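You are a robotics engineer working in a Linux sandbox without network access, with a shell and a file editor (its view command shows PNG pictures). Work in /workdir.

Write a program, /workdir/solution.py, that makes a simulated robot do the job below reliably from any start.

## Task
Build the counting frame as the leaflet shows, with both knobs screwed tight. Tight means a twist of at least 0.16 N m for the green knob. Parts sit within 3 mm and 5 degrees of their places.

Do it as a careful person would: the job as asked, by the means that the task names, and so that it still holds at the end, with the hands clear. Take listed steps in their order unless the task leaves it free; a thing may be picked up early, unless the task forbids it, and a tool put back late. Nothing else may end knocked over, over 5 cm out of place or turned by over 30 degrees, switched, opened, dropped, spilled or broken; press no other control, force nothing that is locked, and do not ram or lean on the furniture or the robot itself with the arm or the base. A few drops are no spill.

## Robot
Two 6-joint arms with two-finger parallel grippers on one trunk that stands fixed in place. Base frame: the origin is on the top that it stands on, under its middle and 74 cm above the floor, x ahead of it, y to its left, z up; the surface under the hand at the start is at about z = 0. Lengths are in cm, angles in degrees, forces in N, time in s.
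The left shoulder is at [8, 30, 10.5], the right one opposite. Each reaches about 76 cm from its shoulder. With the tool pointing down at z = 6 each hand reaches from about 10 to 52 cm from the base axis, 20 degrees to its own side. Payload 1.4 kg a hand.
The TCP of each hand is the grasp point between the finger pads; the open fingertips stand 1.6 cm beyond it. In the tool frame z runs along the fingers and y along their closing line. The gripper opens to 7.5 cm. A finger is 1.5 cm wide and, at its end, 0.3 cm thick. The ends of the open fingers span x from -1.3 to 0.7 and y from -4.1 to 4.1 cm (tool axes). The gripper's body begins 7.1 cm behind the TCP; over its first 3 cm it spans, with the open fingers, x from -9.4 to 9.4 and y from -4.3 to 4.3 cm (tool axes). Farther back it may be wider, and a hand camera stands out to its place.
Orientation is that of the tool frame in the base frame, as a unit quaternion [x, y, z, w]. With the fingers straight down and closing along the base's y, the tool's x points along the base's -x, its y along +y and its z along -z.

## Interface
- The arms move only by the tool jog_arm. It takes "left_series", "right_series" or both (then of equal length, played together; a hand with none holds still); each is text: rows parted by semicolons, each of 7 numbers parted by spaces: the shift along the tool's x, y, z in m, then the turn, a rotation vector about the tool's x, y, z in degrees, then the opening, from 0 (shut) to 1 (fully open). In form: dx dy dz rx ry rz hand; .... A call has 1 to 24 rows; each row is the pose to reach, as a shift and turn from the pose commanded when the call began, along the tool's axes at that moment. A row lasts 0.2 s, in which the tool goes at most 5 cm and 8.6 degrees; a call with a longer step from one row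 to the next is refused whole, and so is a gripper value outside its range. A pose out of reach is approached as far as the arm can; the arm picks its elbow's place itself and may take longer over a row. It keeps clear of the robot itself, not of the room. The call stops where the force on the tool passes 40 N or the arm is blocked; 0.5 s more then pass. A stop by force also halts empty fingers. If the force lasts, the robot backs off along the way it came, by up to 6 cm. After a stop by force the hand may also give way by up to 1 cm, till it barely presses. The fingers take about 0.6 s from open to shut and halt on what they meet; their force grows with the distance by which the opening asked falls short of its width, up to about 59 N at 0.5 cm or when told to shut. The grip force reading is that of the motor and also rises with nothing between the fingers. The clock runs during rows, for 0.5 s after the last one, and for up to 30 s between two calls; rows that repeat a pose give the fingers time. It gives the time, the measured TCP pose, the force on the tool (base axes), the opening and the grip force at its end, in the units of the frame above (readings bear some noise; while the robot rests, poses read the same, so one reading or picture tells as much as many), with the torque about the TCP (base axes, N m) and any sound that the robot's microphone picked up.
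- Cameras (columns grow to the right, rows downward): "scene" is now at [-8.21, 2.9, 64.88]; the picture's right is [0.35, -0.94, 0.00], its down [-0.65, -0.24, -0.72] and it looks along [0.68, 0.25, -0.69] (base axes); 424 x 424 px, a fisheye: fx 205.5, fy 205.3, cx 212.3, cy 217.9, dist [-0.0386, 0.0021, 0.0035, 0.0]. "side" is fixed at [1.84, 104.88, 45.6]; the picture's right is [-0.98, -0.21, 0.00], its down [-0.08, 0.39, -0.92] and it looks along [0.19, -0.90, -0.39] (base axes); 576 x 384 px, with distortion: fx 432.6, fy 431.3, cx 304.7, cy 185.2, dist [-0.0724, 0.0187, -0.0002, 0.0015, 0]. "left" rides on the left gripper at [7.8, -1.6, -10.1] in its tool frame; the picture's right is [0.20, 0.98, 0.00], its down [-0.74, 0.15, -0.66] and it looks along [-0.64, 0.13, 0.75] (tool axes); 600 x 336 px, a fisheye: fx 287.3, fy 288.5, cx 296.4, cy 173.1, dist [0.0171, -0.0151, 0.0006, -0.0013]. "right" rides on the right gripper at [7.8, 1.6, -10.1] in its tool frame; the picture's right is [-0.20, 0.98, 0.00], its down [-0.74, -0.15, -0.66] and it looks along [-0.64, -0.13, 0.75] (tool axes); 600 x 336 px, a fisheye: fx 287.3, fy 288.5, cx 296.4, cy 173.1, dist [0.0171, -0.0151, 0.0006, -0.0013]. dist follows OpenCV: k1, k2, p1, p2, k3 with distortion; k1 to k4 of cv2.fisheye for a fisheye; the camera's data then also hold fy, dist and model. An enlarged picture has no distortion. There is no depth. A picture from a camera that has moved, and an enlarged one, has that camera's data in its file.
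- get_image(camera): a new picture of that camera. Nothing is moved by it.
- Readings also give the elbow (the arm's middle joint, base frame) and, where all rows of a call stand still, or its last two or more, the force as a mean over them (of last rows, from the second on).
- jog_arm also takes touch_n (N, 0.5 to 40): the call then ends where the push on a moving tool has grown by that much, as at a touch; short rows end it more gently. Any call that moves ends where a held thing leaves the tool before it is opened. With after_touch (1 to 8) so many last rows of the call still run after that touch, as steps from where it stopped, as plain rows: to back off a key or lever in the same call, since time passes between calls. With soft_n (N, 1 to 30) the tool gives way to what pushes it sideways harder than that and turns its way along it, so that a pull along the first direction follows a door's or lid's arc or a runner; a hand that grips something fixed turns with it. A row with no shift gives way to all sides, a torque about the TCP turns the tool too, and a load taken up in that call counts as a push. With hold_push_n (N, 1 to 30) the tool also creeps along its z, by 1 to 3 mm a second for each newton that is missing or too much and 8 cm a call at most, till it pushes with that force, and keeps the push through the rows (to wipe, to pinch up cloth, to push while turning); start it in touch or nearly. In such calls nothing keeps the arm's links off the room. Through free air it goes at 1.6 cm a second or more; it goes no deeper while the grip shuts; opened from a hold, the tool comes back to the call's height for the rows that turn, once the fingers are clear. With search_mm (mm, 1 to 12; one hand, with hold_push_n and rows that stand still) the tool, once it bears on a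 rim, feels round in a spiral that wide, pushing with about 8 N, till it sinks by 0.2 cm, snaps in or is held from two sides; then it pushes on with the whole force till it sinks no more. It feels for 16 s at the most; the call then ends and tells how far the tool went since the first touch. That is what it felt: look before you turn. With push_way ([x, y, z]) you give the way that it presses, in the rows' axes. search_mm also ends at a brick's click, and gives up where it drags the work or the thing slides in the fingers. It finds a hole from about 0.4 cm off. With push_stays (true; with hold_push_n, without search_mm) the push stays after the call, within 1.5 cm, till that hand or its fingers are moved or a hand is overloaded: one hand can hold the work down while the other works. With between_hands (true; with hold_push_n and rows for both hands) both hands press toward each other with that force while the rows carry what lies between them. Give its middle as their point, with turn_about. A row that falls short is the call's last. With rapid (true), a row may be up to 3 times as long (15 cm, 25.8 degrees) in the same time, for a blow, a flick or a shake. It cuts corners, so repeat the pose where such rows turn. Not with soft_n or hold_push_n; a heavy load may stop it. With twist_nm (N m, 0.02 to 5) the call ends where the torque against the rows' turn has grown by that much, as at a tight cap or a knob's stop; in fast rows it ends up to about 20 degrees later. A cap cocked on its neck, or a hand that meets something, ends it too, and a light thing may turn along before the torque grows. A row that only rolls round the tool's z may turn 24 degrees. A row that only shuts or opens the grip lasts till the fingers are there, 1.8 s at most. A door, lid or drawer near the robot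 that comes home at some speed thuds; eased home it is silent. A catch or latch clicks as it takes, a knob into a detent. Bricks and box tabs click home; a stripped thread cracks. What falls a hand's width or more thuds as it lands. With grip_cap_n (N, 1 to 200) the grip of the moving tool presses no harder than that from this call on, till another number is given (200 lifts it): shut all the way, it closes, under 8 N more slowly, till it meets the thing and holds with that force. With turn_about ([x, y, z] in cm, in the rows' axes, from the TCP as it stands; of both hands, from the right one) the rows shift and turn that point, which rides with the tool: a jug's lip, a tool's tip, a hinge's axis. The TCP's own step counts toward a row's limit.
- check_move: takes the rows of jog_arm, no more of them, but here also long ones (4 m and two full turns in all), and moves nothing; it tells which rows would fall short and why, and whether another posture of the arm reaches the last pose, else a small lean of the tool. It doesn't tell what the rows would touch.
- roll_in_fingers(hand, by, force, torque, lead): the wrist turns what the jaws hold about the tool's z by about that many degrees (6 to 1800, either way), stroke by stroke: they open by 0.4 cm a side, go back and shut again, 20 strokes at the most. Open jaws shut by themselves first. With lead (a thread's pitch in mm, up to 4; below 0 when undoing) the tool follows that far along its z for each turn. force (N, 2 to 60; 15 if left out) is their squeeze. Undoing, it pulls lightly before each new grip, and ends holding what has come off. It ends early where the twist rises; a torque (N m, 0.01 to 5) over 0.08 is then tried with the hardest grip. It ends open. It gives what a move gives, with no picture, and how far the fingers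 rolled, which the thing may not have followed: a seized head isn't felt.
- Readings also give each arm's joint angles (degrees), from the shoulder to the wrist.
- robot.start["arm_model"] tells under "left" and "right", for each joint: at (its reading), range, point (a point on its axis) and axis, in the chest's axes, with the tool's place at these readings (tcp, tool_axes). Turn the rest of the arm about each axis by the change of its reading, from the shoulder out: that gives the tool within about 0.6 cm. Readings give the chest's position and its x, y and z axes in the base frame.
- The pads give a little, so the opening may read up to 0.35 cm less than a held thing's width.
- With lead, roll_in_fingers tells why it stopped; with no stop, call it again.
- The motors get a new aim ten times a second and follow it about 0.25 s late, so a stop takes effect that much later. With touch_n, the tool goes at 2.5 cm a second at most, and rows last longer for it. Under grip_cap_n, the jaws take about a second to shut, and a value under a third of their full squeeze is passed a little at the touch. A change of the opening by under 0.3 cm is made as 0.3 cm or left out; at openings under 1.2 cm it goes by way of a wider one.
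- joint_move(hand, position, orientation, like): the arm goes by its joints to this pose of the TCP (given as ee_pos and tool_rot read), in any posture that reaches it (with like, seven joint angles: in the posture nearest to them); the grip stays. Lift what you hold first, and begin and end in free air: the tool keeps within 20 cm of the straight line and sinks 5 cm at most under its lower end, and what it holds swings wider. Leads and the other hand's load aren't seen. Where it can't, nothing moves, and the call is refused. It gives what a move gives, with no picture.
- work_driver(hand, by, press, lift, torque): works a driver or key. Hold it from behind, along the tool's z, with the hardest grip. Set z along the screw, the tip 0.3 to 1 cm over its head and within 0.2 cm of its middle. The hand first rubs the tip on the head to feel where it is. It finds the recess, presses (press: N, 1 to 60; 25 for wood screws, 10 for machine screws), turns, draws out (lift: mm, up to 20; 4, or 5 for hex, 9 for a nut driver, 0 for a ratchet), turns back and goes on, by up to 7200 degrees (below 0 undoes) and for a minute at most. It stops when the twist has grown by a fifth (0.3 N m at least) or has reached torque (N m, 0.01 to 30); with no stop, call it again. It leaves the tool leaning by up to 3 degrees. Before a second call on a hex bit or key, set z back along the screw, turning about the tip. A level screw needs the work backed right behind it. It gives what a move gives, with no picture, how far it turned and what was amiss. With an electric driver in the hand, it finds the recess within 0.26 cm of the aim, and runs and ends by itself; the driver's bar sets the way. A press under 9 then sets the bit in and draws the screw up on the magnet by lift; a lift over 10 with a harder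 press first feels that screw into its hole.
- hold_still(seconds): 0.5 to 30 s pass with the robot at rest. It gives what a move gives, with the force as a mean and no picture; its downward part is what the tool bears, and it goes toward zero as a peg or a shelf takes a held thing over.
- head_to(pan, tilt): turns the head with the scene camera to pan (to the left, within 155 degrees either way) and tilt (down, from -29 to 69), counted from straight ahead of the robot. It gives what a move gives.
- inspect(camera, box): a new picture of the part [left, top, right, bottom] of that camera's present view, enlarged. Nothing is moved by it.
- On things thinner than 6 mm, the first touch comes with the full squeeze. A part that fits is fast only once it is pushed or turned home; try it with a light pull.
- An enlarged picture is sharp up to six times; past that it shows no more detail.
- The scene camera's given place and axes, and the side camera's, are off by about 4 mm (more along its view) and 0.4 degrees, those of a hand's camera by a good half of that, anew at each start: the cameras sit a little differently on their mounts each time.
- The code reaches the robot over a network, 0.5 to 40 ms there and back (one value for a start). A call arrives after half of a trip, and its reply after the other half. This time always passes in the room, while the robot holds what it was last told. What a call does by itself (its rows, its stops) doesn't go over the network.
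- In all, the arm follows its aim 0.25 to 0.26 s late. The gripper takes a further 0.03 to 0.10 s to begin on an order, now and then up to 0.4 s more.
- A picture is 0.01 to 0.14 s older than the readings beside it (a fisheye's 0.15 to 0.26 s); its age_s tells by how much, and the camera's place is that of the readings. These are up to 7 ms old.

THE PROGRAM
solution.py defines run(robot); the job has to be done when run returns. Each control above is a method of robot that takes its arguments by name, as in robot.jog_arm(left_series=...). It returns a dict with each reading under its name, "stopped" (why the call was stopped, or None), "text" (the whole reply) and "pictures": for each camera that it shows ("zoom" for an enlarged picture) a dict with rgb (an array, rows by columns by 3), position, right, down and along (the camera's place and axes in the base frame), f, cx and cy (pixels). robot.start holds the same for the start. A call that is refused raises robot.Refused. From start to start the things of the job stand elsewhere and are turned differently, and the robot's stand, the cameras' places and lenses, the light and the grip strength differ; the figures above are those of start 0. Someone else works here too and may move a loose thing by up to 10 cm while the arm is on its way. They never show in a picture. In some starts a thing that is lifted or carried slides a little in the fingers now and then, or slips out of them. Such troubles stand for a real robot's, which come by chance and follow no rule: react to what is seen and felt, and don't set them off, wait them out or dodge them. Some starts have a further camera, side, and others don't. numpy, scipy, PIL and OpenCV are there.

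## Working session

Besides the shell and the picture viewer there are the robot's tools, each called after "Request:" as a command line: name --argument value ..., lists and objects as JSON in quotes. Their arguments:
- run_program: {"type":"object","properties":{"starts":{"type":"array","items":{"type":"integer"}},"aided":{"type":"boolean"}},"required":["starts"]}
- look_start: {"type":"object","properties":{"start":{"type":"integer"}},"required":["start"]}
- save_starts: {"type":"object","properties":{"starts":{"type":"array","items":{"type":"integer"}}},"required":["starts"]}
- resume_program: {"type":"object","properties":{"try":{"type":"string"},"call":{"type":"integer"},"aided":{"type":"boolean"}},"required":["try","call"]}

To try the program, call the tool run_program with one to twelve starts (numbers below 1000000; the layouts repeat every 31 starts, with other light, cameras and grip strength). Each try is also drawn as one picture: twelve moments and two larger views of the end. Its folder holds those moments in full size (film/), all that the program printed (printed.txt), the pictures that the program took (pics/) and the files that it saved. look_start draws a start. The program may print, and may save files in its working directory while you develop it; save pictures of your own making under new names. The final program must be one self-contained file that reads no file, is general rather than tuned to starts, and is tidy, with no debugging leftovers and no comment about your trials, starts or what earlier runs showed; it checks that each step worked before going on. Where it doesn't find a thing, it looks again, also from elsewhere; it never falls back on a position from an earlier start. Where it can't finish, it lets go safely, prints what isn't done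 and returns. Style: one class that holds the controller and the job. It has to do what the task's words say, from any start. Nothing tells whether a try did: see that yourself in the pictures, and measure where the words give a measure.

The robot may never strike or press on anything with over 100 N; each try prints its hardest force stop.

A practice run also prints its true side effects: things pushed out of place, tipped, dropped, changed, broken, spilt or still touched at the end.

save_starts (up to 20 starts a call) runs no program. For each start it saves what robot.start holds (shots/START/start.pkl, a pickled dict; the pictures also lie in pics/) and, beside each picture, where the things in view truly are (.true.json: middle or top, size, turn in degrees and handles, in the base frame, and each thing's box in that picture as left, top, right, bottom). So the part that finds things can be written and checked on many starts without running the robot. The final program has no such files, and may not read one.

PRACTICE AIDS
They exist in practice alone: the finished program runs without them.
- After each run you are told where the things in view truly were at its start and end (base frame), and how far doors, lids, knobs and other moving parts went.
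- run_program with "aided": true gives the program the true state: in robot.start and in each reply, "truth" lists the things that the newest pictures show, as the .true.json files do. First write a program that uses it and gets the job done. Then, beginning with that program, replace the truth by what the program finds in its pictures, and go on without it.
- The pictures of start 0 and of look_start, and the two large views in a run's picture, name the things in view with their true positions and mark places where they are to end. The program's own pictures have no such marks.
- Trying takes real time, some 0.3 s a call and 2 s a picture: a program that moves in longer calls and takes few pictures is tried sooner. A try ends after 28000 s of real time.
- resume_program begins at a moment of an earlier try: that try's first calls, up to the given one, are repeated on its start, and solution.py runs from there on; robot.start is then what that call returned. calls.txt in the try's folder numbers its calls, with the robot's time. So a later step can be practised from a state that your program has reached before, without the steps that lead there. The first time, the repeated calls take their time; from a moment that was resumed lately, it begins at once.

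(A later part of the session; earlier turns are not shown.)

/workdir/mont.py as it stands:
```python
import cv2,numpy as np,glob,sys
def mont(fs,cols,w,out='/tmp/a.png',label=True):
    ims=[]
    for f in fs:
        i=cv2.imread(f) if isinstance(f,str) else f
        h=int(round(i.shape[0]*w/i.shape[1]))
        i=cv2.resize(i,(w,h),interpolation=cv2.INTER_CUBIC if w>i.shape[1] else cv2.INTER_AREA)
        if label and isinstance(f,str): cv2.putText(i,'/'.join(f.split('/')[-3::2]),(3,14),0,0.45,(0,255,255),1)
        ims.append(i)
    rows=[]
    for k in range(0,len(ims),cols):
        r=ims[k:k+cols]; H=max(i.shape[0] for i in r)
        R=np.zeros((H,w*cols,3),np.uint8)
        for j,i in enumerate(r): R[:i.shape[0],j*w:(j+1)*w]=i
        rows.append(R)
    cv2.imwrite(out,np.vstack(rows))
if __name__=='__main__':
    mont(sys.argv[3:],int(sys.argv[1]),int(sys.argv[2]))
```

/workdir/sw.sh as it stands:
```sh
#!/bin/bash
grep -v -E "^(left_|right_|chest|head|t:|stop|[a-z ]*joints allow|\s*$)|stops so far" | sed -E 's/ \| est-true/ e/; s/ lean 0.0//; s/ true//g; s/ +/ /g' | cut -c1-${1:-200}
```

Request:
run_program --starts '[1,28,4,17]' --aided true

```text
start 1: the program ran to its end; ended at 1014 s after 560 calls; force stops 0; side effects: none; picture: runs/029_start1/film.png
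truly, at the start (base frame, cm): counting frame base middle [17.5, 23.6, 9.3], turned -86.0 degrees; wooden rod middle [31.4, 0.6, 8.5], turned -74.0 degrees; wooden rod middle [32.7, -3.7, 8.5], turned -74.0 degrees; wooden rod middle [33.9, -8.0, 8.5], turned -74.0 degrees; red wooden bead middle [30.5, 50.5, 1.8], turned -85.0 degrees; red wooden bead middle [24.7, 43.5, 1.8], turned -85.0 degrees; yellow wooden bead middle [23.6, 56.3, 1.8], turned -85.0 degrees; yellow wooden bead middle [37.5, 44.7, 1.8], turned -85.0 degrees; blue wooden bead middle [24.2, 49.9, 1.8], turned -85.0 degrees; blue wooden bead middle [31.1, 44.1, 1.8], turned -85.0 degrees; blue wooden bead middle [36.3, 57.5, 1.8], turned -85.0 degrees; blue wooden bead middle [36.9, 51.1, 1.8], turned -85.0 degrees; top rail middle [28.5, 23.9, 0.9], turned 89.0 degrees; green knob middle [52.2, -11.1, 1.2], turned 126.0 degrees; green knob middle [36.6, 9.9, 1.2], turned -61.0 degrees; wooden bead tray middle [30.5, 50.5, 0.6], turned -85.0 degrees
truly, at the end (base frame, cm): counting frame base middle [17.0, 12.4, 9.3], turned -82.0 degrees; wooden rod middle [17.7, 7.5, 8.7], turned -95.0 degrees; wooden rod middle [17.0, 12.4, 8.7], turned -51.0 degrees; wooden rod middle [16.3, 17.4, 8.7], turned -34.0 degrees; red wooden bead middle [16.4, 17.4, 6.7], turned 170.0 degrees; red wooden bead middle [16.4, 17.4, 4.1], turned 155.0 degrees; yellow wooden bead middle [17.0, 12.4, 6.7], turned 156.0 degrees; yellow wooden bead middle [17.0, 12.5, 4.1], turned -162.0 degrees; yellow wooden bead middle [17.0, 12.5, 9.3], turned 170.0 degrees; blue wooden bead middle [17.7, 7.5, 4.1], turned 170.0 degrees; blue wooden bead middle [17.7, 7.4, 6.7], turned -174.0 degrees; blue wooden bead middle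 [17.7, 7.4, 11.9], turned 170.0 degrees; blue wooden bead middle [17.7, 7.4, 9.3], turned 170.0 degrees; top rail middle [17.0, 12.5, 16.7], turned 98.0 degrees; green knob middle [15.7, 22.1, 19.3], turned 142.0 degrees; green knob middle [18.3, 2.7, 19.3], turned -144.0 degrees
3 -0.01] rot [-0.1  0.  -0.3] F [0.1, -0.2, 3.0]
  [525] at knob 1: true [36.6, 9.9, 1.2] yaw -61.0 tilt 0 | est-true [-0.06 -0.11  0.  ] lean 0.0
  [526] see left f287 knob 1:0.60/37 [0. 0. 0.]
  [528] glide [-0.05  0.05  0.01] rot [ 0.1  0.5 -0.1] F [-0.8, -0.4, -3.0]
  [529] confirm left ['knob 1'] 0.56/29 | 0.57/29 [-0.    0.    0.07]
  [529] taken: width 2.69 grip [-0.2   0.    0.96] knob 1: true [36.5, 9.8, 4.3] yaw -61.0 tilt 1 | est-true [-0.07 -0.05  0.15] lean 0.4
  [530] travel left [-0.09  0.33 -0.36] rot [1.  0.4 0.1] [ 69.  -2.  85.  80. 107.  41.] 4.4
  [531] confirm left ['knob 1', 'base'] 0.57/29 0.71/29 | 0.57/30 0.70/28 | 0.55/29 0.71/28 [-0.03 -0.05 -0.05] [-0.03  0.    0.  ]
  [535] settle x3 0.11 -> 0.05
  [536] see left f287 base:0.66/26 [0.02 0.01 0.  ] knob 1:0.59/29 [-0.05 -0.04  0.  ]
  [537] see left f881 base:0.70/57 [ 0.04  0.   -0.  ] knob 1:0.34/92 [-0.02 -0.01  0.02]
  [541] see scene f1177 base:0.60/76 [-0.03 -0.    0.  ] knob 1:0.00/2 [-0.05 -0.01 -0.  ] yellow 1:0.23/22 yellow 2:0.08/21
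  [542] settle x1 0.13 -> 0.05
  [543] see left f287 base:0.58/30 [-0. -0.  0.] knob 1:0.61/29 [ 0.02  0.   -0.01]
  [544] see left f884 base:0.67/59 [ 0.01 -0.   -0.  ] knob 1:0.36/90 [-0.03 -0.01  0.  ]
  [545] see scene f1177 base:0.61/76 [ 0. -0.  0.] knob 1:0.00/2 [ 0. -0.  0.] yellow 1:0.24/22 yellow 2:0.04/21
  [545] poised knob 1: true [18.3, 3.1, 20.7] yaw -54.0 tilt 2 | est-true [-0.14 -0.12  0.06] lean 2.2 | base  est-true [-0.03 -0.09 -0.  ] lean 0.0
  [546] nod short 0.40 F [-2.0, 2.9, 0.6] knob 1: true [18.4, 2.7, 19.7] yaw -54.0 tilt 0 | est-true [-0.14 -0.1   0.06] lean 0.2
  [547] swing 3 0 True [ -30. -114.] M [-0.1, -0.16, 0.13] F [-4.2, 2.2, -0.8] z 19.38 true [18.3, 2.7, 19.3] yaw -144.0 tilt 0 | est-true [ 0.06 -0.03  0.08] lean 1.0 true [17.0, 12.4, 9.3] yaw -82.0 tilt 0 
  [548] confirm left ['knob 1', 'base'] 0.59/29 0.33/12 | 0.62/30 0.33/12 | 0.59/29 0.36/12 [-0.07  0.01  0.06] [ 0.07  0.04 -0.  ]
  [552] confirm scene ['base'] 0.56/173 | 0.56/173 [-0.04 -0.02 -0.  ]
  [556] glide [0.03 0.08 0.08] rot [0.  0.1 0. ] F [-2.3, -0.6, -3.5]
  [557] see left f287 base:0.82/4 [ 0.02  0.04 -0.  ] knob 1:0.66/31 [ 0.03  0.04 -0.06]
  done knob 1: true [18.3, 2.7, 19.3] yaw -144.0 tilt 0 | est-true [ 0.02 -0.04  0.06] lean 0.0
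  [558] glide [0.05 0.07 0.16] rot [-0.2  0.1 -0. ] F [-1.3, -0.9, -3.2]
  [560] travel left  [-140.   15.   61.   83.   90.   -1.] 3.5
The counting frame is built.
real time 852 calls 560 t 1013.8

start 28: the program ran to its end; ended at 1205 s after 728 calls; force stops 0; side effects: none; picture: runs/029_start28/film.png
truly, at the start (base frame, cm): counting frame base middle [14.3, 13.8, 9.3], turned 6.0 degrees; wooden rod middle [43.5, 8.6, 8.5], turned -106.0 degrees; wooden rod middle [42.3, 4.3, 8.5], turned -106.0 degrees; wooden rod middle [41.1, -0.1, 8.5], turned -106.0 degrees; red wooden bead middle [29.8, 52.9, 1.8], turned -106.0 degrees; red wooden bead middle [21.9, 48.4, 1.8], turned -106.0 degrees; yellow wooden bead middle [25.3, 60.8, 1.8], turned -106.0 degrees; yellow wooden bead middle [34.2, 45.0, 1.8], turned -106.0 degrees; yellow wooden bead middle [31.5, 59.0, 1.8], turned -106.0 degrees; blue wooden bead middle [23.6, 54.6, 1.8], turned -106.0 degrees; blue wooden bead middle [28.1, 46.7, 1.8], turned -106.0 degrees; blue wooden bead middle [37.7, 57.3, 1.8], turned -106.0 degrees; blue wooden bead middle [35.9, 51.2, 1.8], turned -106.0 degrees; top rail middle [33.3, 33.4, 0.9], turned -180.0 degrees; green knob middle [34.6, 16.3, 1.2], turned -16.0 degrees; green knob middle [46.0, 23.5, 1.2], turned 43.0 degrees
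truly, at the end (base frame, cm): counting frame base middle [16.2, 11.0, 9.3], turned 24.0 degrees; wooden rod middle [16.2, 11.0, 8.7], turned -144.0 degrees; wooden rod middle [11.6, 9.0, 8.7], turned -158.0 degrees; wooden rod middle [20.8, 12.9, 8.7], turned -113.0 degrees; red wooden bead middle [11.5, 9.0, 6.7], turned 140.0 degrees; red wooden bead middle [11.6, 8.9, 4.1], turned 139.0 degrees; yellow wooden bead middle [16.2, 11.0, 4.1], turned 134.0 degrees; yellow wooden bead middle [16.2, 11.0, 6.7], turned 164.0 degrees; yellow wooden bead middle [16.2, 11.0, 9.3], turned 103.0 degrees; blue wooden bead middle [20.8, 12.9, 6.7], turned 164.0 degrees; blue wooden bead middle [20.8, 12.9, 4.1], turned -166.0 degrees; blue wooden bead middle [20.7, 12.9, 11.9], turned -180.0 degrees; blue wooden bead middle [20.8, 12.8, 9.3], turned -180.0 degrees; top rail middle [19.8, -2.9, 0.9], turned 46.0 degrees; green knob middle [34.6, 16.3, 1.2], turned -16.0 degrees; green knob middle [46.0, 23.5, 1.2], turned 43.0 degrees
:0.00/11 [ 0. -0. -0.]
  [718] see scene f438 
  [718] see scene f489 base:0.69/136 [-0.08 -0.18 -0.  ]
  [718] see scene f444 base:0.96/5 [-0. -0.  0.]
  [718] see scene f479 
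  [718] see scene f547 base:0.78/104 [-0.01 -0.01 -0.  ]
  [718] see scene f465 base:0.81/44 [ 0.  0. -0.]
SURVEY wanting []
     base: true [16.2, 11.0, 9.3] yaw 24.0 tilt 0 | est-true [ 0.23  0.36 -0.  ] lean 0.0
     rod 1: true [20.8, 12.9, 8.7] yaw -113.0 tilt 0 | est-true [0.25 0.37 0.01] lean 0.4
     rod 2: true [11.6, 9.0, 8.7] yaw -158.0 tilt 0 | est-true [0.25 0.38 0.01] lean 0.0
     rod 3: true [16.2, 11.0, 8.7] yaw -144.0 tilt 0 | est-true [0.25 0.35 0.01] lean 0.1
     red 1: true [11.6, 8.9, 4.1] yaw 139.0 tilt 0 | est-true [ 0.23  0.39 -0.06] lean 0.0
     red 2: true [11.5, 9.0, 6.7] yaw 140.0 tilt 0 | est-true [ 0.27  0.4  -0.04] lean 0.0
     yellow 2: true [16.2, 11.0, 4.1] yaw 134.0 tilt 0 | est-true [ 0.23  0.32 -0.06] lean 0.0
     rail: true [20.0, -58.7, 28.2] yaw -65.0 tilt 28 | est-true [-0.38  0.15 -0.39] lean 26.5
     yellow 1: true [16.2, 11.0, 6.7] yaw 164.0 tilt 0 | est-true [ 0.35  0.35 -0.04] lean 0.0
     yellow 3: true [16.2, 11.0, 9.3] yaw 103.0 tilt 0 | est-true [0.32 0.37 0.  ] lean 0.0
     blue 1: true [20.8, 12.9, 6.7] yaw 164.0 tilt 0 | est-true [ 0.33  0.34 -0.01] lean 0.0
     blue 2: true [20.8, 12.9, 4.1] yaw -166.0 tilt 0 | est-true [0.25 0.35 0.  ] lean 0.0
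     blue 3: true [20.8, 12.8, 9.3] yaw -180.0 tilt 0 | est-true [ 0.28  0.4  -0.01] lean 0.0
     blue 4: true [20.7, 12.9, 11.9] yaw -180.0 tilt 0 | est-true [ 0.3   0.37 -0.  ] lean 0.0
     knob 1: true [46.0, 23.5, 1.2] yaw 43.0 tilt 0 | est-true [0.35 0.24 0.  ] lean 0.0
     knob 2: true [34.6, 16.3, 1.2] yaw -16.0 tilt 0 | est-true [0.26 0.26 0.  ] lean 0.0
== fit_rail() real 1197: call 718 t=1173.5
  [720] travel right [-0.01 -0.03 -0.05] rot [-0.2  0.4 -0.3] [ 77. -28. 157.  -4. 119.  22.] 8.3
  [721] confirm right ['rail'] 0.16/141 | 0.26/175 [ 0.15 -0.51 -0.33]
  [722] glide [-0.14  0.48  1.06] rot [ 0.1 -0.1  1.3] F [-3.1, -6.7, 19.3]
  [724] glide [0.06 0.23 0.32] rot [ 0.8  0.  -0.3] F [2.5, 0.0, -3.0]
  [725] see right f287 base:0.18/187 [ 0.03 -0.05  0.  ] rail:0.49/71 [-0.25  0.36 -0.03]
Looking again: the right hand cannot bring the rail to its place.
  [726] glide [-0.07  0.36  0.38] rot [ 1.3  0.2 -0.2] F [3.8, -0.3, -3.7]
  [728] travel right  [-140.   16.   62.   77.   90.   -0.] 3.5
Not done: the top rail, a knob, a knob.
real time 1217 calls 728 t 1204.9

start 4: the program ran to its end; ended at 876 s after 538 calls; force stops 0; side effects: none; picture: runs/029_start4/film.png
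truly, at the start (base frame, cm): counting frame base middle [22.4, 23.7, 9.3], turned -68.0 degrees; wooden rod middle [27.9, -3.4, 8.5], turned -91.0 degrees; wooden rod middle [27.8, -7.9, 8.5], turned -91.0 degrees; wooden rod middle [27.8, -12.4, 8.5], turned -91.0 degrees; red wooden bead middle [35.0, 53.8, 1.8], turned -112.0 degrees; red wooden bead middle [26.6, 50.3, 1.8], turned -112.0 degrees; yellow wooden bead middle [31.5, 62.2, 1.8], turned -112.0 degrees; yellow wooden bead middle [38.4, 45.5, 1.8], turned -112.0 degrees; yellow wooden bead middle [37.4, 59.7, 1.8], turned -112.0 degrees; blue wooden bead middle [29.0, 56.3, 1.8], turned -112.0 degrees; blue wooden bead middle [32.5, 47.9, 1.8], turned -112.0 degrees; blue wooden bead middle [43.3, 57.3, 1.8], turned -112.0 degrees; blue wooden bead middle [40.9, 51.4, 1.8], turned -112.0 degrees; top rail middle [37.2, 24.8, 0.9], turned -89.0 degrees; green knob middle [47.0, -4.5, 1.2], turned -169.0 degrees; green knob middle [18.0, 6.2, 1.2], turned -38.0 degrees
truly, at the end (base frame, cm): counting frame base middle [23.0, 24.8, 9.3], turned -78.0 degrees; wooden rod middle [22.0, 29.7, 8.7], turned -21.0 degrees; wooden rod middle [24.0, 19.9, 8.7], turned -63.0 degrees; wooden rod middle [23.0, 24.8, 8.7], turned -20.0 degrees; red wooden bead middle [22.0, 29.7, 4.1], turned -142.0 degrees; red wooden bead middle [22.0, 29.7, 6.7], turned 141.0 degrees; yellow wooden bead middle [23.0, 24.8, 4.1], turned 173.0 degrees; yellow wooden bead middle [23.0, 24.8, 9.3], turned -167.0 degrees; yellow wooden bead middle [23.0, 24.8, 6.7], turned -172.0 degrees; blue wooden bead middle [24.1, 19.9, 4.1], turned 159.0 degrees; blue wooden bead middle [24.1, 19.8, 6.7], turned -160.0 degrees; blue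 wooden bead middle [24.1, 19.8, 11.9], turned -173.0 degrees; blue wooden bead middle [24.1, 19.8, 9.3], turned 164.0 degrees; top rail middle [23.0, 24.8, 16.7], turned -78.0 degrees; green knob middle [21.1, 34.4, 19.3], turned -139.0 degrees; green knob middle [25.0, 15.2, 19.3], turned -74.0 degrees
.  35.  94.   5.] 2.3
  [504] confirm left ['knob 1'] 0.68/28 | 0.74/28 [-0.  0.  0.]
  [505] glide [ 0.31 -0.2   0.36] rot [-0.4 -0.4  0.3] F [-1.1, -0.8, 3.0]
  [506] confirm left ['knob 1'] 0.63/32 | 0.67/32 [0. 0. 0.]
  [507] glide [ 0.29 -0.2   0.36] rot [-0.3 -0.5  0.1] F [-1.3, -1.5, 3.2]
  [508] settle x1 0.26 -> 0.10
  [508] at knob 1: true [18.0, 6.2, 1.2] yaw -38.0 tilt 0 | est-true [0.01 0.02 0.  ] lean 0.0
  [509] see left f287 base:0.54/116 [ 0. -0. -0.] knob 1:0.61/36 [-0. -0.  0.]
  [511] glide [ 0.22 -0.13  0.14] rot [-0.1 -0.1  0.4] F [-1.3, 0.3, -3.8]
  [512] confirm left ['knob 1'] 0.58/29 | 0.60/29 [-0.1  -0.01 -0.03]
  [512] taken: width 2.66 grip [-0.09  0.    1.04] knob 1: true [18.1, 6.1, 4.5] yaw -39.0 tilt 0 | est-true [ 0.13  0.01 -0.01] lean 0.2
  [514] travel left [ 0.13 -0.    0.23] rot [-0.1 -0.1 -0. ] [ 48. -14.  92.  81. 111.  46.] 5.6
  [515] confirm left ['knob 1', 'base'] 0.63/27 0.62/64 | 0.63/27 0.62/64 | 0.63/27 0.62/64 [-0.04 -0.03  0.01] [-0.01  0.04 -0.  ]
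  [517] settle x1 0.13 -> 0.05
  [518] see left f287 base:0.64/76 [ 0.02 -0.02  0.  ] knob 1:0.60/27 [-0.05  0.04 -0.01]
  [519] see left f751 base:0.71/84 [0.01 0.01 0.  ] knob 1:0.42/72 [-0.03 -0.01  0.02]
  [523] see scene f1186 base:0.54/83 [-0.05 -0.06 -0.  ] blue 1:0.23/22 blue 2:0.00/20 blue 4:0.05/21 knob 1:0.50/22 [-0.04 -0.06 -0.  ]
  [523] poised knob 1: true [24.7, 15.5, 20.5] yaw 25.0 tilt 1 | est-true [-0.06 -0.1   0.05] lean 2.1 | base  est-true [-0.03 -0.04 -0.  ] lean 0.0
  [524] nod short -0.01 F [-2.4, 3.0, -3.1] knob 1: true [25.0, 15.1, 19.3] yaw 24.0 tilt 0 | est-true [-0.07 -0.02  0.05] lean 1.3
  [525] swing 3 0 True [ -2. -92.] M [0.0, -0.17, 0.12] F [-3.8, -0.2, -3.3] z 19.31 true [25.0, 15.2, 19.3] yaw -73.0 tilt 0 | est-true [0.01 0.04 0.01] lean 0.1 true [23.0, 24.8, 9.3] yaw -78.0 tilt 0 
  [526] confirm left ['knob 1', 'base'] 0.58/27 0.00/0 | 0.62/28 0.00/0 | 0.58/27 0.00/0 [-0.04  0.01  0.01] [0.08 0.02 0.  ]
  [530] confirm scene ['base'] 0.58/188 | 0.58/188 [-0.03  0.04 -0.  ]
  [534] glide [0.02 0.01 0.25] rot [-0.3 -0.1 -0. ] F [-0.9, -1.2, -3.3]
  [535] see left f287 base:0.77/10 [-0.03  0.02 -0.  ] knob 1:0.75/30 [-0.04  0.02 -0.04]
  done knob 1: true [25.0, 15.2, 19.3] yaw -74.0 tilt 0 | est-true [-0.02  0.04 -0.03] lean 0.0
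  [536] glide [ 0.1  -0.03  0.04] rot [ 0.  -0.1 -0.1] F [-2.4, -0.4, -6.1]
  [538] travel left  [-140.   15.   61.   77.   91.   -2.] 3.1
The counting frame is built.
real time 834 calls 538 t 876.3

start 17: the program ran to its end; ended at 946 s after 564 calls; force stops 0; side effects: none; picture: runs/029_start17/film.png
truly, at the start (base frame, cm): counting frame base middle [10.0, -13.4, 9.3], turned 180.0 degrees; wooden rod middle [38.9, -22.5, 8.5], turned -111.0 degrees; wooden rod middle [37.3, -26.7, 8.5], turned -111.0 degrees; wooden rod middle [35.6, -30.9, 8.5], turned -111.0 degrees; red wooden bead middle [35.2, 35.4, 1.8], turned -113.0 degrees; red wooden bead middle [26.8, 32.0, 1.8], turned -113.0 degrees; yellow wooden bead middle [31.8, 43.8, 1.8], turned -113.0 degrees; yellow wooden bead middle [38.5, 27.0, 1.8], turned -113.0 degrees; yellow wooden bead middle [37.7, 41.3, 1.8], turned -113.0 degrees; blue wooden bead middle [29.3, 37.9, 1.8], turned -113.0 degrees; blue wooden bead middle [32.6, 29.5, 1.8], turned -113.0 degrees; blue wooden bead middle [43.6, 38.7, 1.8], turned -113.0 degrees; blue wooden bead middle [41.0, 32.8, 1.8], turned -113.0 degrees; top rail middle [28.2, -5.2, 0.9], turned -83.0 degrees; green knob middle [40.0, 7.4, 1.2], turned -59.0 degrees; green knob middle [18.0, -26.9, 1.2], turned -146.0 degrees
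truly, at the end (base frame, cm): counting frame base middle [11.8, -5.7, 9.3], turned -164.0 degrees; wooden rod middle [11.8, -5.7, 8.7], turned -20.0 degrees; wooden rod middle [7.0, -7.1, 8.7], turned -5.0 degrees; wooden rod middle [16.6, -4.3, 8.7], turned -64.0 degrees; red wooden bead middle [16.6, -4.3, 6.7], turned 140.0 degrees; red wooden bead middle [16.6, -4.3, 4.1], turned 140.0 degrees; yellow wooden bead middle [11.9, -5.7, 6.7], turned 127.0 degrees; yellow wooden bead middle [11.9, -5.7, 9.3], turned 172.0 degrees; yellow wooden bead middle [11.8, -5.8, 4.1], turned 156.0 degrees; blue wooden bead middle [7.0, -7.0, 6.7], turned 111.0 degrees; blue wooden bead middle [7.0, -7.1, 4.1], turned 142.0 degrees; blue wooden bead middle [7.0, -7.0, 9.3], turned 126.0 degrees; blue wooden bead middle [7.0, -7.1, 11.9], turned 139.0 degrees; top rail middle [11.8, -5.7, 16.7], turned -164.0 degrees; green knob middle [21.2, -2.9, 19.3], turned -99.0 degrees; green knob middle [2.4, -8.4, 19.3], turned -174.0 degrees
.02 -0.   -0.07] rot [0.4 0.1 0. ] F [0.0, -0.6, 1.9]
  [532] at knob 1: true [15.0, 6.6, 1.2] yaw -56.0 tilt 0 | est-true [-0.13 -0.06 -0.02] lean 0.0
  [533] see right f287 base:0.64/105 [0. 0. 0.] knob 1:0.48/35 [-0.01 -0.01  0.  ]
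  [535] glide [-0.03 -0.03  0.03] rot [-0.1  0.1 -0.2] F [1.1, -0.1, -3.3]
  [536] confirm right ['knob 1'] 0.66/27 | 0.68/26 [ 0.01  0.04 -0.25]
  [536] taken: width 2.65 grip [-0.26 -0.    0.97] knob 1: true [15.0, 6.7, 4.3] yaw -57.0 tilt 0 | est-true [-0.21 -0.07 -0.09] lean 0.3
  [538] travel right [ 0.04 -0.26  0.08] rot [-0.1  0.1  0.2] [ 91. -21.  98.  81.  71. -36.] 6.7
  [539] confirm right ['knob 1', 'base'] 0.48/25 0.52/51 | 0.61/26 0.52/51 | 0.49/25 0.53/51 [ 0.2  -0.19  0.19] [-0.05 -0.01  0.  ]
  [543] settle x3 0.09 -> 0.06
  [544] see right f287 base:0.49/58 [0.04 0.02 0.  ] knob 1:0.25/25 [-0.08 -0.02  0.02]
  [545] see right f986 base:0.49/46 [-0.02 -0.01 -0.  ] knob 1:0.40/88 [-0.05  0.06 -0.08]
  [546] see scene f1181 base:0.29/85 [ 0.04 -0.04  0.  ] blue 2:0.20/13 knob 1:0.37/17 [-0.04  0.09 -0.07] yellow 1:0.24/12 yellow 2:0.14/14 yellow 3:0.00/13
  [550] settle x3 0.18 -> 0.03
  [551] see right f287 base:0.46/61 [0. 0. 0.] knob 1:0.43/25 [ 0.04 -0.02  0.01]
  [552] see right f1010 base:0.48/42 [-0.  0. -0.] knob 1:0.40/88 [ 0.   -0.   -0.01]
  [553] see scene f1181 base:0.34/84 [0. 0. 0.] knob 1:0.43/17 [-0.01  0.02 -0.01] yellow 2:0.00/14
  [553] poised knob 1: true [2.5, -8.9, 20.3] yaw -94.0 tilt 3 | est-true [-0.2  -0.02  0.11] lean 1.6 | base  est-true [-0.21 -0.13 -0.  ] lean 0.0
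  [554] nod short -0.03 F [-1.5, -2.0, -2.0] knob 1: true [2.5, -8.4, 19.4] yaw -95.0 tilt 0 | est-true [-0.13 -0.08  0.03] lean 1.4
  [555] swing 3 0 True [124.  52.] M [0.17, 0.27, 0.11] F [4.9, -2.2, -0.5] z 19.31 true [2.4, -8.4, 19.3] yaw -173.0 tilt 0 | est-true [-0.18 -0.08  0.01] lean 2.0 true [11.8, -5.7, 9.3] yaw -164.0 tilt 0 
  [556] confirm right ['knob 1', 'base'] 0.58/26 0.50/73 | 0.71/26 0.50/73 | 0.58/26 0.50/73 [-0.23 -0.16  0.07] [-0.05 -0.01 -0.  ]
  [560] glide [ 0.04 -0.03  0.04] rot [-0.   0.2  0.2] F [2.4, 0.9, -4.1]
  [561] see right f287 base:0.51/77 [-0.05  0.02  0.  ] knob 1:0.69/29 [-0.05  0.02 -0.06]
  done knob 1: true [2.4, -8.4, 19.3] yaw -174.0 tilt 0 | est-true [-0.23 -0.1   0.03] lean 0.0
  [562] glide [-0.11 -0.    0.02] rot [-0.   0.1  0.1] F [3.7, -0.6, -4.9]
  [564] travel right  [-140.   15.   61.   80.   88.   -1.] 3.5
The counting frame is built.
real time 857 calls 564 t 946.2
```

```bash
cd /workdir; for r in runs/029_*; do echo $r; grep -E "Looking|==|!!|Not done|built|real time" $r/printed.txt | grep -v thud | ./sw.sh 160 | sed -E 's/real [0-9]+: //' | tr '\n' ';' ; echo; done
```

```text
runs/029_start1
== shift_base() call 58 t=127.2;== fit_rod(-5.0,) call 80 t=188.3;== fit_rod(0.0,) call 125 t=273.0;== fit_rod(5.0,) call 154 t=318.1;== thread_bead('red', -5.0) call 180 t=366.9;== thread_bead('red', -5.0) call 210 t=416.4;== thread_bead('yellow', 0.0) call 236 t=460.4;== thread_bead('yellow', 0.0) call 266 t=507.6;== thread_bead('yellow', 0.0) call 292 t=552.6;== thread_bead('blue', 5.0) call 316 t=590.8;== thread_bead('blue', 5.0) call 344 t=637.2;== thread_bead('blue', 5.0) call 367 t=673.0;== thread_bead('blue', 5.0) call 400 t=728.2;== fit_rail() call 424 t=767.6;== start_knob(-9.8,) call 460 t=837.0;== start_knob(9.8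,) call 516 t=929.2;The counting frame is built.;real time 852 calls 560 t 1013.8;
runs/029_start17
== shift_base() call 18 t=22.9;== fit_rod(-5.0,) call 44 t=86.3;== fit_rod(0.0,) call 76 t=141.4;== fit_rod(5.0,) call 98 t=174.4;== thread_bead('red', -5.0) call 128 t=223.5;== thread_bead('red', -5.0) call 163 t=281.3;== thread_bead('yellow', 0.0) call 193 t=330.7;== thread_bead('yellow', 0.0) call 221 t=375.4;== thread_bead('yellow', 0.0) call 249 t=420.9;== thread_bead('blue', 5.0) call 279 t=469.4;== thread_bead('blue', 5.0) call 308 t=515.4;== thread_bead('blue', 5.0) call 338 t=566.7;Looking again: the blue 2 is not where it was.;== shift_base() call 354 t=587.8;== thread_bead('blue', 5.0) call 354 t=587.8;== thread_bead('blue', 5.0) call 392 t=649.1;== fit_rail() call 436 t=720.9;== start_knob(-9.8,) call 471 t=788.5;== start_knob(9.8,) call 510 t=844.8;The counting frame is built.;real time 857 calls 564 t 946.2;
runs/029_start28
== shift_base() call 19 t=22.8;== fit_rod(-5.0,) call 39 t=68.5;== fit_rod(0.0,) call 67 t=119.0;== fit_rod(5.0,) call 93 t=155.1;== thread_bead('red', -5.0) call 127 t=204.2;== thread_bead('red', -5.0) call 159 t=254.2;== thread_bead('yellow', 0.0) call 199 t=319.1;== thread_bead('yellow', 0.0) call 235 t=381.1;Looking again: the yellow 3 is not where it was.;== shift_base() call 248 t=397.5;== thread_bead('yellow', 0.0) call 248 t=397.5;== thread_bead('yellow', 0.0) call 277 t=447.1;== thread_bead('blue', 5.0) call 317 t=511.8;== thread_bead('blue', 5.0) call 340 t=545.5;== thread_bead('blue', 5.0) call 366 t=589.0;== thread_bead('blue', 5.0) call 391 t=629.0;== fit_rail() call 415 t=666.0;Looking again: the rail does not go in.;== fit_rail() call 545 t=889.0;Looking again: the rail does not go in.;== fit_rail() call 631 t=1022.7;Looking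 again: the rail is not where it was.;== fit_rail() call 646 t=1050.8;Looking again: the rail is not where it was.;== fit_rail() call 661 t=1079.1;Looking again: the rail is not where it was.;== fit_rail() call 718 t=1173.5;Looking again: the right hand cannot bring the rail to its place.;Not done: the top rail, a knob, a knob.;real time 1217 calls 728 t 1204.9;
runs/029_start4
== shift_base() call 22 t=25.0;== fit_rod(-5.0,) call 42 t=75.1;== fit_rod(0.0,) call 88 t=154.1;== fit_rod(5.0,) call 111 t=191.1;== thread_bead('red', -5.0) call 138 t=228.8;Looking again: the red 1 is not where it was.;== shift_base() call 152 t=244.0;== thread_bead('red', -5.0) call 152 t=244.0;== thread_bead('red', -5.0) call 185 t=297.6;== thread_bead('yellow', 0.0) call 207 t=330.8;== thread_bead('yellow', 0.0) call 233 t=367.3;== thread_bead('yellow', 0.0) call 268 t=429.4;== thread_bead('blue', 5.0) call 290 t=462.9;== thread_bead('blue', 5.0) call 320 t=504.0;== thread_bead('blue', 5.0) call 345 t=544.4;== thread_bead('blue', 5.0) call 372 t=582.4;== fit_rail() call 408 t=638.7;== start_knob(-9.8,) call 446 t=715.1;== start_knob(9.8,) call 502 t=817.1;The counting frame is built.;real time 834 calls 538 t 876.3;
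```

```bash
cd /workdir; awk '/fit_rail.*call 415/,/fit_rail.*call 631/' runs/029_start28/printed.txt | grep -vE "^     |see scene f4|see scene f5|see scene f2" | sed -E 's/ (red|yellow|blue|rod) [0-9]:[0-9.]+\/[0-9]+//g' | ./sw.sh 190 | head -150
```

```text
== fit_rail() real 617: call 415 t=666.0
APPROACH left rail [33.36 33.69 2.11] tilt 14
 [416] travel left [-0.22 0.23 -0.12] rot [ 0.2 -0. -0.5] [ -8. -4. 121. 49. 87. -11.] 2.0
 [417] confirm left ['rail'] 0.90/83 | 0.91/83 [-0. 0. -0.]
 [418] glide [-0.18 0.04 -0.1 ] rot [ 0.1 0.3 -0.1] F [0.8, 1.2, 2.4]
 [419] confirm left ['rail'] 0.89/91 | 0.89/90 [-0. -0. -0.]
 [420] glide [-0.21 0.03 -0.1 ] rot [ 0. 0.1 -0.1] F [0.3, 1.7, 3.3]
 [420] at rail: [33.3, 33.4, 0.9] yaw -180.0 tilt 0 e [ 0.52 0.29 -0.05]
 [421] see left f287 rail:0.86/98 [0. 0. 0.]
 [423] glide [-0.24 -0.05 -0.17] rot [-0.2 0.7 -0.1] F [0.4, 0.2, -3.7]
 [424] confirm left ['rail'] 0.73/71 | 0.73/70 [-0.05 0.05 -0.12]
 [424] taken: width 3.13 grip [-0.17 0.01 2.15] rail: [33.1, 33.3, 3.8] yaw -180.0 tilt 1 e [ 0.44 0.36 -0.03] lean 0.8
 [426] travel left [-0.31 0.01 -0.17] rot [-0.1 0.5 -0.1] [ 74. 16. 102. 57. 74. -68.] 6.9
 [427] confirm left ['rail'] 0.80/72 | 0.80/70 [ 0.09 -0.04 -0.03]
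 [428] glide [-0.17 0.11 0.06] rot [ 0.1 0. -0.1] F [0.4, 1.3, 4.8]
 [430] glide [0.05 0.03 0.21] rot [-0.1 -0.1 0. ] F [-1.8, 0.6, -3.4]
 [431] see left f287 base:0.73/95 [ 0.01 -0. -0. ] rail:0.88/88 [-0.03 0.02 0. ]
APPROACH right rail [14.19 -3.38 1.79] tilt 43
 [434] travel left [-141. 14. 62. 80. 89. -3.] 4.6
 [436] travel right [-0.07 0.13 0.02] rot [0.1 0.2 0.1] [ 90. -23. 144. 29. 120. 42.] 3.6
 [437] confirm right ['rail'] 0.85/68 | 0.85/68 [-0. -0. -0.01]
 [438] glide [-0.02 -0.02 -0.09] rot [-0.1 0.1 0.1] F [-0.1, -1.5, 1.2]
 [439] confirm right ['rail'] 0.79/89 | 0.80/89 [-0.03 -0.02 -0.01]
 [440] glide [ 0.01 -0.11 0.04] rot [ 0.1 -0.1 0.1] F [-0.8, -0.9, 3.6]
 [441] nod short 0.16 F [-1.1, -0.1, 3.9] rail: [14.7, -3.1, 0.9] yaw 41.0 tilt 0 e [ 0.07 0.22 -0.08]
 [441] at rail: [14.7, -3.1, 0.9] yaw 41.0 tilt 0 e [ 0.07 0.22 -0.08]
 [442] see right f287 base:0.23/134 [ 0. -0. 0.] rail:0.72/104 [ 0.01 -0. -0.01]
 [444] glide [-0.07 -0.35 -0.44] rot [-1.3 0.2 0.1] F [-0.5, 0.4, -4.1]
 [445] confirm right ['rail'] 0.67/87 | 0.67/86 [-0.04 -0. -0.08]
 [445] taken: width 3.16 grip [0.61 0.01 1.91] rail: [14.6, -3.5, 3.5] yaw 41.0 tilt 1 e [ 0.09 0.26 -0.03] lean 1.3
 [447] travel right [-0.26 0.07 -0.32] rot [-0.1 0.4 0.3] [ 87. 21. 60. 75. 126. 56.] 6.0
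 [448] confirm right ['rail', 'base'] 0.73/87 0.00/0 | 0.71/90 0.00/0 | 0.73/87 0.00/0 [-0.01 -0. -0. ] [0. 0. 0.]
 [449] confirm scene ['base'] 0.51/90 | 0.58/90 [0.69 0.24 0. ]
 [453] settle x3 0.34 -> 0.04
 [454] see right f287 rail:0.55/87 [-0. -0. 0.]
 [455] see right f431 base:0.93/17 [ 0.01 -0.02 0. ] rail:0.67/123 [-0.34 0.24 0.28]
 [456] see scene f665 base:0.54/95 [0.04 0.02 0. ] rail:0.11/55 [ 0.01 -0.03 0.04]
 [460] settle x4 0.48 -> 0.02
 [461] see right f287 rail:0.32/87 [-0. -0. 0.]
 [462] see right f431 base:0.94/18 [ 0. -0. -0.] rail:0.44/122 [-0.01 0.03 0.07]
 [463] see scene f665 base:0.56/97 [0.01 0.01 0. ] rail:0.15/55 [ 0.01 -0.03 0.04]
 [463] poised rail: [16.8, 11.5, 19.8] yaw 23.0 tilt 0 e [ 0.26 -0.16 0.71] lean 1.4 | base est-true [ 0.98 0.59 -0. ]
 [464] nod short 0.88 F [0.3, -8.8, 1.3] rail: [16.8, 11.8, 19.4] yaw 23.0 tilt 1 e [ 0.33 -0.19 0.57] lean 0.3
 [465] glide [ 0.04 -0.16 0.03] rot [-0.4 0. -0. ] F [1.5, -8.8, -6.3]
 [466] confirm right ['rail', 'base'] 0.32/87 0.00/0 | 0.66/92 0.00/0 | 0.32/87 0.00/0 [ 0.04 0.02 -0.01] [-0. -0. -0.]
 [467] confirm scene ['base'] 0.55/115 | 0.55/114 [ 0.05 0.03 -0. ]
 [470] settle x2 0.26 -> 0.05
 [471] see right f287 rail:0.65/91 [-0.01 -0.01 0.03]
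 [472] see right f448 base:0.92/18 [ 0. -0.02 -0. ] rail:0.78/124 [-0.32 0.22 0.25]
 [473] see scene f666 base:0.47/93 [-0.01 -0.01 0. ] rail:0.13/55 [-0.01 0.01 -0.01]
 [478] settle x4 0.30 -> 0.03
 [479] see right f287 rail:0.30/91 [-0. -0. 0.]
 [480] see right f447 base:0.94/17 [-0. -0. 0.] rail:0.45/126 [-0.03 0.07 0.09]
 [481] see scene f666 base:0.57/94 [-0. -0. 0.] rail:0.17/55 [-0.02 -0.03 0.03]
 [484] settle x3 0.13 -> 0.02
 [485] see right f287 rail:0.27/91 [-0. -0. 0.]
 [486] see right f438 base:0.93/17 [-0. -0. 0.] rail:0.36/124 [-0.05 0.05 0.05]
 [487] see scene f666 base:0.56/93 [-0. -0. 0.] rail:0.17/56 [ 0.03 0.01 -0.01]
 [487] poised rail: [16.8, 11.7, 19.6] yaw 23.0 tilt 1 e [ 0.28 -0.31 0.88] lean 1.7 | base est-true [ 1.01 0.59 -0. ]
 [488] nod short 1.03 F [-0.5, -8.9, 1.5] rail: [17.0, 12.0, 19.4] yaw 23.0 tilt 2 e [ 0.3 -0.32 0.71] lean 0.9
 [489] glide [ 0.04 -0.1 -0.05] rot [-0.3 -0.1 -0.1] F [1.3, -8.3, -6.0]
 [490] confirm right ['rail', 'base'] 0.26/91 0.00/0 | 0.76/84 0.00/0 | 0.26/91 0.00/0 [-0.1 -0.03 0.01] [-0. 0. 0.]
 [491] confirm scene ['base'] 0.52/119 | 0.52/119 [ 0.02 0.03 -0. ]
 [494] settle x2 0.17 -> 0.03
 [495] see right f287 rail:0.32/86 [-0. -0. -0.01]
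 [496] see right f421 base:0.94/16 [-0. -0.01 -0. ] rail:0.35/120 [-0.06 0.07 0.07]
 [497] see scene f665 base:0.55/96 [-0. -0.01 0. ] rail:0.13/62 [ 0.03 -0. -0. ]
 [497] poised rail: [16.6, 11.7, 19.8] yaw 23.0 tilt 1 e [ 0.33 -0.34 0.72] lean 0.9 | base est-true [ 1.03 0.61 -0. ]
 [498] nod short 1.14 F [0.4, -5.4, 2.1] rail: [16.7, 11.8, 19.4] yaw 23.0 tilt 2 e [ 0.22 -0.34 0.67] lean 0.4
 [499] glide [ 0.06 -0.05 -0.04] rot [-0.1 -0.1 -0.1] F [1.4, -6.9, -5.2]
 [500] confirm right ['rail', 'base'] 0.36/86 0.00/0 | 0.74/84 0.00/0 | 0.36/86 0.00/0 [-0.05 -0. 0.06] [0. 0. 0.]
 [501] confirm scene ['base'] 0.59/115 | 0.59/115 [ 0. 0.01 -0. ]
 [506] settle x4 0.28 -> 0.12
 [507] see right f287 rail:0.30/83 [-0. 0. 0.]
 [508] see right f400 base:0.93/15 [-0. -0.01 -0. ] rail:0.35/118 [-0.21 0.18 0.1 ]
 [509] see scene f671 base:0.55/90 [-0.01 -0. -0. ] rail:0.17/62 [ 0.02 0.01 -0.01]
 [513] settle x4 0.17 -> 0.14
 [514] see right f287 rail:0.29/84 [-0. -0. -0.]
 [515] see right f395 base:0.92/15 [-0. -0. 0.] rail:0.36/117 [-0.04 0.07 0.04]
 [516] see scene f665 base:0.55/93 [-0. -0. -0.] rail:0.18/61 [ 0.03 0. -0.01]
 [520] settle x4 0.13 -> 0.20
 [521] see right f287 rail:0.26/84 [-0. -0. -0.]
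 [522] see right f419 base:0.94/15 [-0. -0. 0.] rail:0.34/120 [-0. 0.03 0.04]
 [523] see scene f665 base:0.52/92 [-0. -0. -0.] rail:0.15/61 [ 0.02 -0.01 0. ]
 [527] settle x4 0.14 -> 0.04
 [528] see right f287 rail:0.27/84 [-0. -0. -0.]
 [529] see right f399 base:0.93/15 [-0. -0. -0.] rail:0.33/116 [-0.1 0.07 0.02]
 [530] see scene f665 base:0.54/92 [-0. -0. -0.] rail:0.15/62 [ 0.02 0. -0. ]
 [530] poised rail: [16.9, 11.8, 19.6] yaw 23.0 tilt 2 e [ 0.32 -0.36 0.77] lean 1.4 | base est-true [ 1.02 0.6 -0. ]
 [531] nod short 1.28 F [0.3, -8.3, 0.7] rail: [17.1, 12.0, 19.4] yaw 23.0 tilt 2 e [ 0.31 -0.26 0.69] lean 1.2
 [532] glide [ 0.03 -0.22 -0.01] rot [-0.8 -0.2 -0.1] F [1.0, -8.5, -6.2]
 [533] confirm right ['rail', 'base'] 0.25/86 0.00/0 | 0.66/100 0.00/0 | 0.26/86 0.00/0 [0.28 0.14 0.04] [-0. 0. 0.]
 [534] confirm scene ['base'] 0.55/122 | 0.55/123 [ 0.01 0.02 -0. ]
Looking again: the rail does not go in.
 [535] glide [-0.02 -0.04 0.02] rot [-0.2 0. 0. ] F [1.0, -6.6, -6.5]
 [538] travel right [-65. 1. 62. 82. 90. -0.] 6.6
SURVEY wanting []
== fit_rail() real 869: call 545 t=889.0
 [548] travel right [-0.27 0.13 -0.32] rot [-0. 1.1 0.2] [ 90. 20. 65. 70. 131. 57.] 8.4
 [549] confirm right ['rail', 'base'] 0.19/100 0.00/0 | 0.65/96 0.00/0 | 0.19/100 0.00/0 [ 0.27 0.1 -0.31] [-0. 0. -0.]
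 [550] confirm scene ['base'] 0.37/105 | 0.45/104 [ 0.54 0.21 -0. ]
 [555] settle x4 0.36 -> 0.06
 [556] see right f287 rail:0.32/101 [ 0.02 -0.03 -0.04]
 [557] see right f415 base:0.96/11 [ 0.01 -0.01 -0. ] rail:0.44/137 [-0.27 0.18 0.01]
 [558] see scene f665 base:0.41/85 [ 0.06 0.02 -0. ] rail:0.13/59 [-0.06 -0.07 0.1 ]
 [563] settle x4 0.18 -> 0.03
 [564] see right f287 rail:0.29/101 [ 0. -0. -0.01]
 [565] see right f384 base:0.95/10 [ 0. -0. -0.] rail:0.30/155 [-0. 0.02 0.01]
 [566] see scene f665 base:0.46/89 [ 0.02 0.01 -0. ] rail:0.13/59 [ 0.03 -0.01 0.02]
 [566] poised rail: [16.1, 11.5, 19.5] yaw 23.0 tilt 1 e [ 0.99 -0.12 0.78] lean 0.8 | base est-true [ 0.97 0.58 -0. ]
 [567] nod short 1.05 F [-0.3, -9.7, 0.9] rail: [16.2, 11.6, 19.5] yaw 23.0 tilt 0 e [ 1.03 -0.06 0.58] lean 0.5
 [568] glide [ 0.03 -0.1 -0.13] rot [-0.9 -0.2 -0.2] F [1.7, -8.0, -6.7]
 [569] confirm right ['rail', 'base'] 0.30/101 0.00/0 | 0.61/107 0.00/0 | 0.30/101 0.00/0 [-0. 0.05 0.05] [-0. -0. -0.]
 [570] confirm scene ['base'] 0.47/111 | 0.46/111 [0.04 0.03 0. ]
 [572] settle x1 0.16 -> 0.05
 [573] see right f287 rail:0.40/102 [-0.01 -0.01 0.01]
 [574] see right f376 base:0.94/10 [-0. -0.01 -0. ] rail:0.47/164 [-0.06 0.07 0.12]
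 [575] see scene f666 base:0.42/85 [-0.01 -0.01 -0. ] rail:0.13/60 [-0.06 -0.04 0.03]
 [577] settle x2 0.17 -> 0.06
 [578] see right f287 rail:0.25/103 [ 0. -0. -0.]
 [579] see right f361 base:0.96/10 [ 0. -0. -0.] rail:0.29/168 [-0.06 0.04 0.01]
 [580] see scene f666 base:0.42/85 [-0. -0. -0.] rail:0.13/59 [-0.01 -0.02 0.01]
 [580] poised rail: [16.2, 11.5, 19.5] yaw 23.0 tilt 0 e [ 0.86 -0.08 0.86] lean 1.4 | base est-true [ 0.9 0.59 -0. ]
 [581] nod short 1.32 F [0.1, -8.3, 2.5] rail: [16.2, 11.7, 19.5] yaw 23.0 tilt 0 e [ 0.85 -0.09 0.7 ] lean 0.9
 [582] glide [ 0.01 -0.18 0.06] rot [-0.5 -0.1 0. ] F [1.7, -6.9, -6.0]
 [583] confirm right ['rail', 'base'] 0.27/108 0.00/0 | 0.54/108 0.00/0 | 0.27/108 0.00/0 [-0.08 -0.03 -0.02] [-0. 0. -0.]
 [584] confirm scene ['base'] 0.47/108 | 0.47/108 [0.02 0.02 0. ]
 [588] settle x3 0.31 -> 0.04
 [589] see right f287 rail:0.17/109 [ 0.01 -0.01 -0.01]
 [590] see right f353 base:0.95/10 [ 0. -0.01 -0. ] rail:0.29/173 [-0.11 0.07 0.04]
 [591] see scene f665 base:0.41/83 [-0. -0.01 -0. ] rail:0.13/60 [-0.01 -0.05 0.03]
 [596] settle x4 0.25 -> 0.09
 [597] see right f287 rail:0.17/109 [ 0. -0. -0.01]
 [598] see right f320 base:0.87/11 [ 0. -0. -0.] rail:0.29/173 [-0.03 0.03 0.01]
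 [599] see scene f665 base:0.41/85 [-0. -0. -0.] rail:0.10/59 [-0.02 -0.02 0.02]
 [599] poised rail: [16.0, 11.5, 19.5] yaw 23.0 tilt 0 e [ 0.96 -0.14 0.82] lean 1.1 | base est-true [ 0.92 0.59 -0. ]
 [600] nod short 1.09 F [1.1, -8.5, 2.8] rail: [16.1, 11.6, 19.4] yaw 23.0 tilt 1 e [ 0.92 -0.13 0.75] lean 0.7
 [601] glide [ 0.06 -0.2 0.04] rot [-0.8 -0.1 -0.1] F [1.4, -7.0, -5.2]
 [602] confirm right ['rail', 'base'] 0.19/113 0.00/0 | 0.66/89 0.00/0 | 0.19/113 0.00/0 [-0.69 -0.31 0.03] [ 0. -0. 0.]
 [603] confirm scene ['base'] 0.45/100 | 0.44/100 [ 0. 0.02 -0. ]
 [606] settle x2 0.04 -> 0.05
 [607] see right f287 rail:0.15/88 [-0. -0.01 0.01]
 [608] see right f140 base:0.48/25 [-0.01 0. -0. ] rail:0.13/87 [0.06 0.15 0.06]
 [609] see scene f671 base:0.41/85 [-0.02 -0. -0. ] rail:0.05/60 [-0.05 -0.01 -0.01]
 [613] settle x4 0.16 -> 0.11
 [614] see right f287 rail:0.19/96 [-0. -0. 0.]
 [615] see right f140 base:0.41/25 [-0.01 0. 0. ] rail:0.06/86 [0.08 0.04 0.06]
 [616] see scene f671 base:0.44/88 [-0.01 0.01 -0. ] rail:0.07/60 [-0.05 0. 0.02]
 [616] poised rail: [16.9, 11.7, 19.5] yaw 24.0 tilt 1 e [ 0.42 -0.28 0.81] lean 1.3 | base est-true [ 0.88 0.61 -0. ]
 [617] nod short 1.18 F [-0.1, -8.3, 1.7] rail: [17.0, 12.0, 19.4] yaw 24.0 tilt 1 e [ 0.37 -0.27 0.74] lean 1.0
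```

View /workdir/runs/029_start1/film.png

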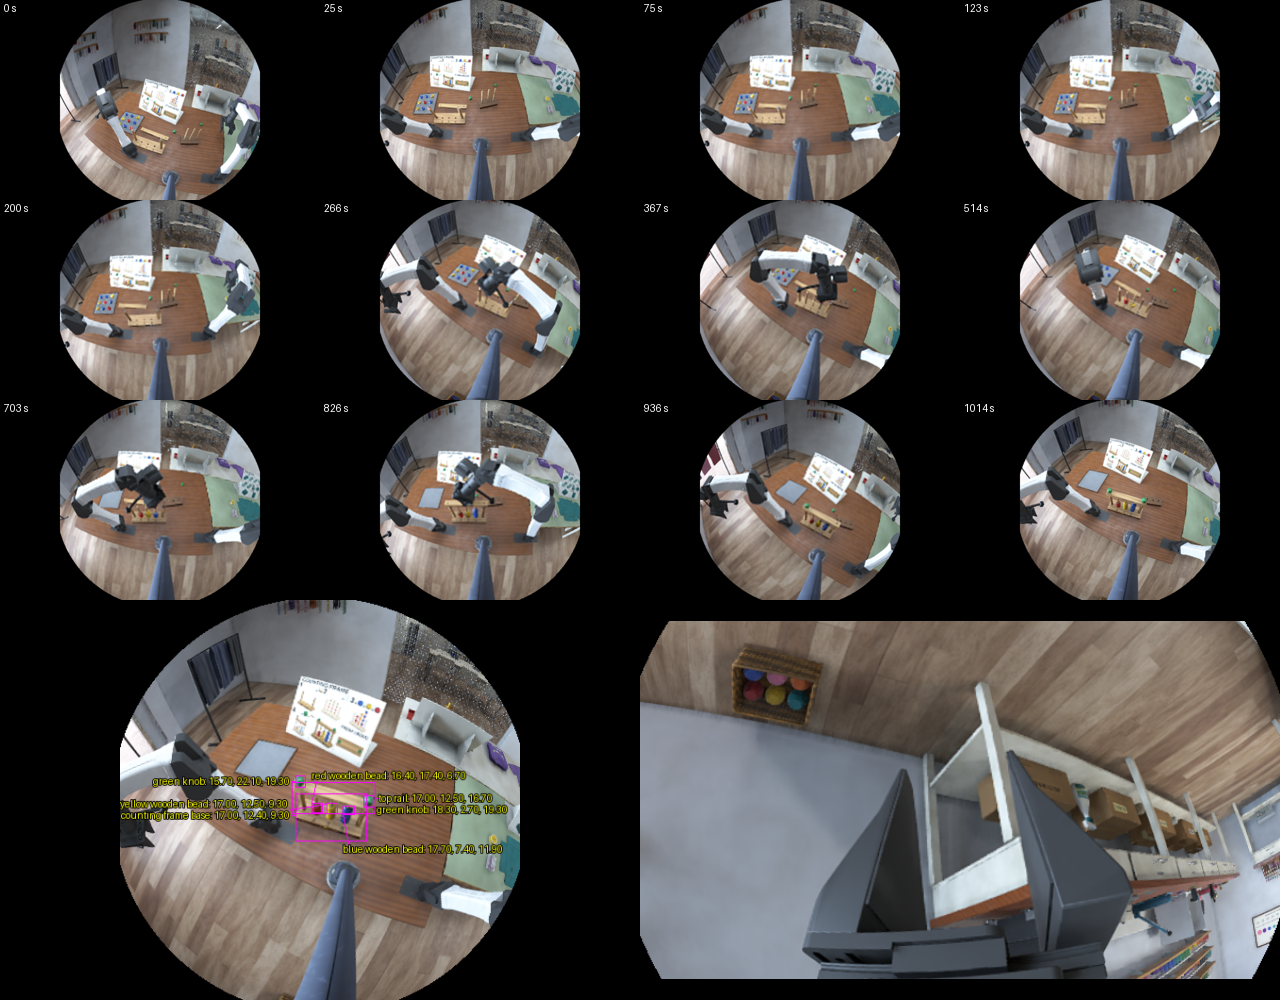

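```bash
cd /workdir; R=runs/029_start28; python3 mont.py 3 600 $R/ov_0442_right.jpg $R/ov_0448_right.jpg $R/ov_0449_scene.jpg $R/ov_0455_right.jpg $R/ov_0456_scene.jpg $R/ov_0462_right.jpg; python3 -c "
from PIL import Image; print(Image.open('/tmp/a.png').size)"
```

```text
(1800, 1200)
```

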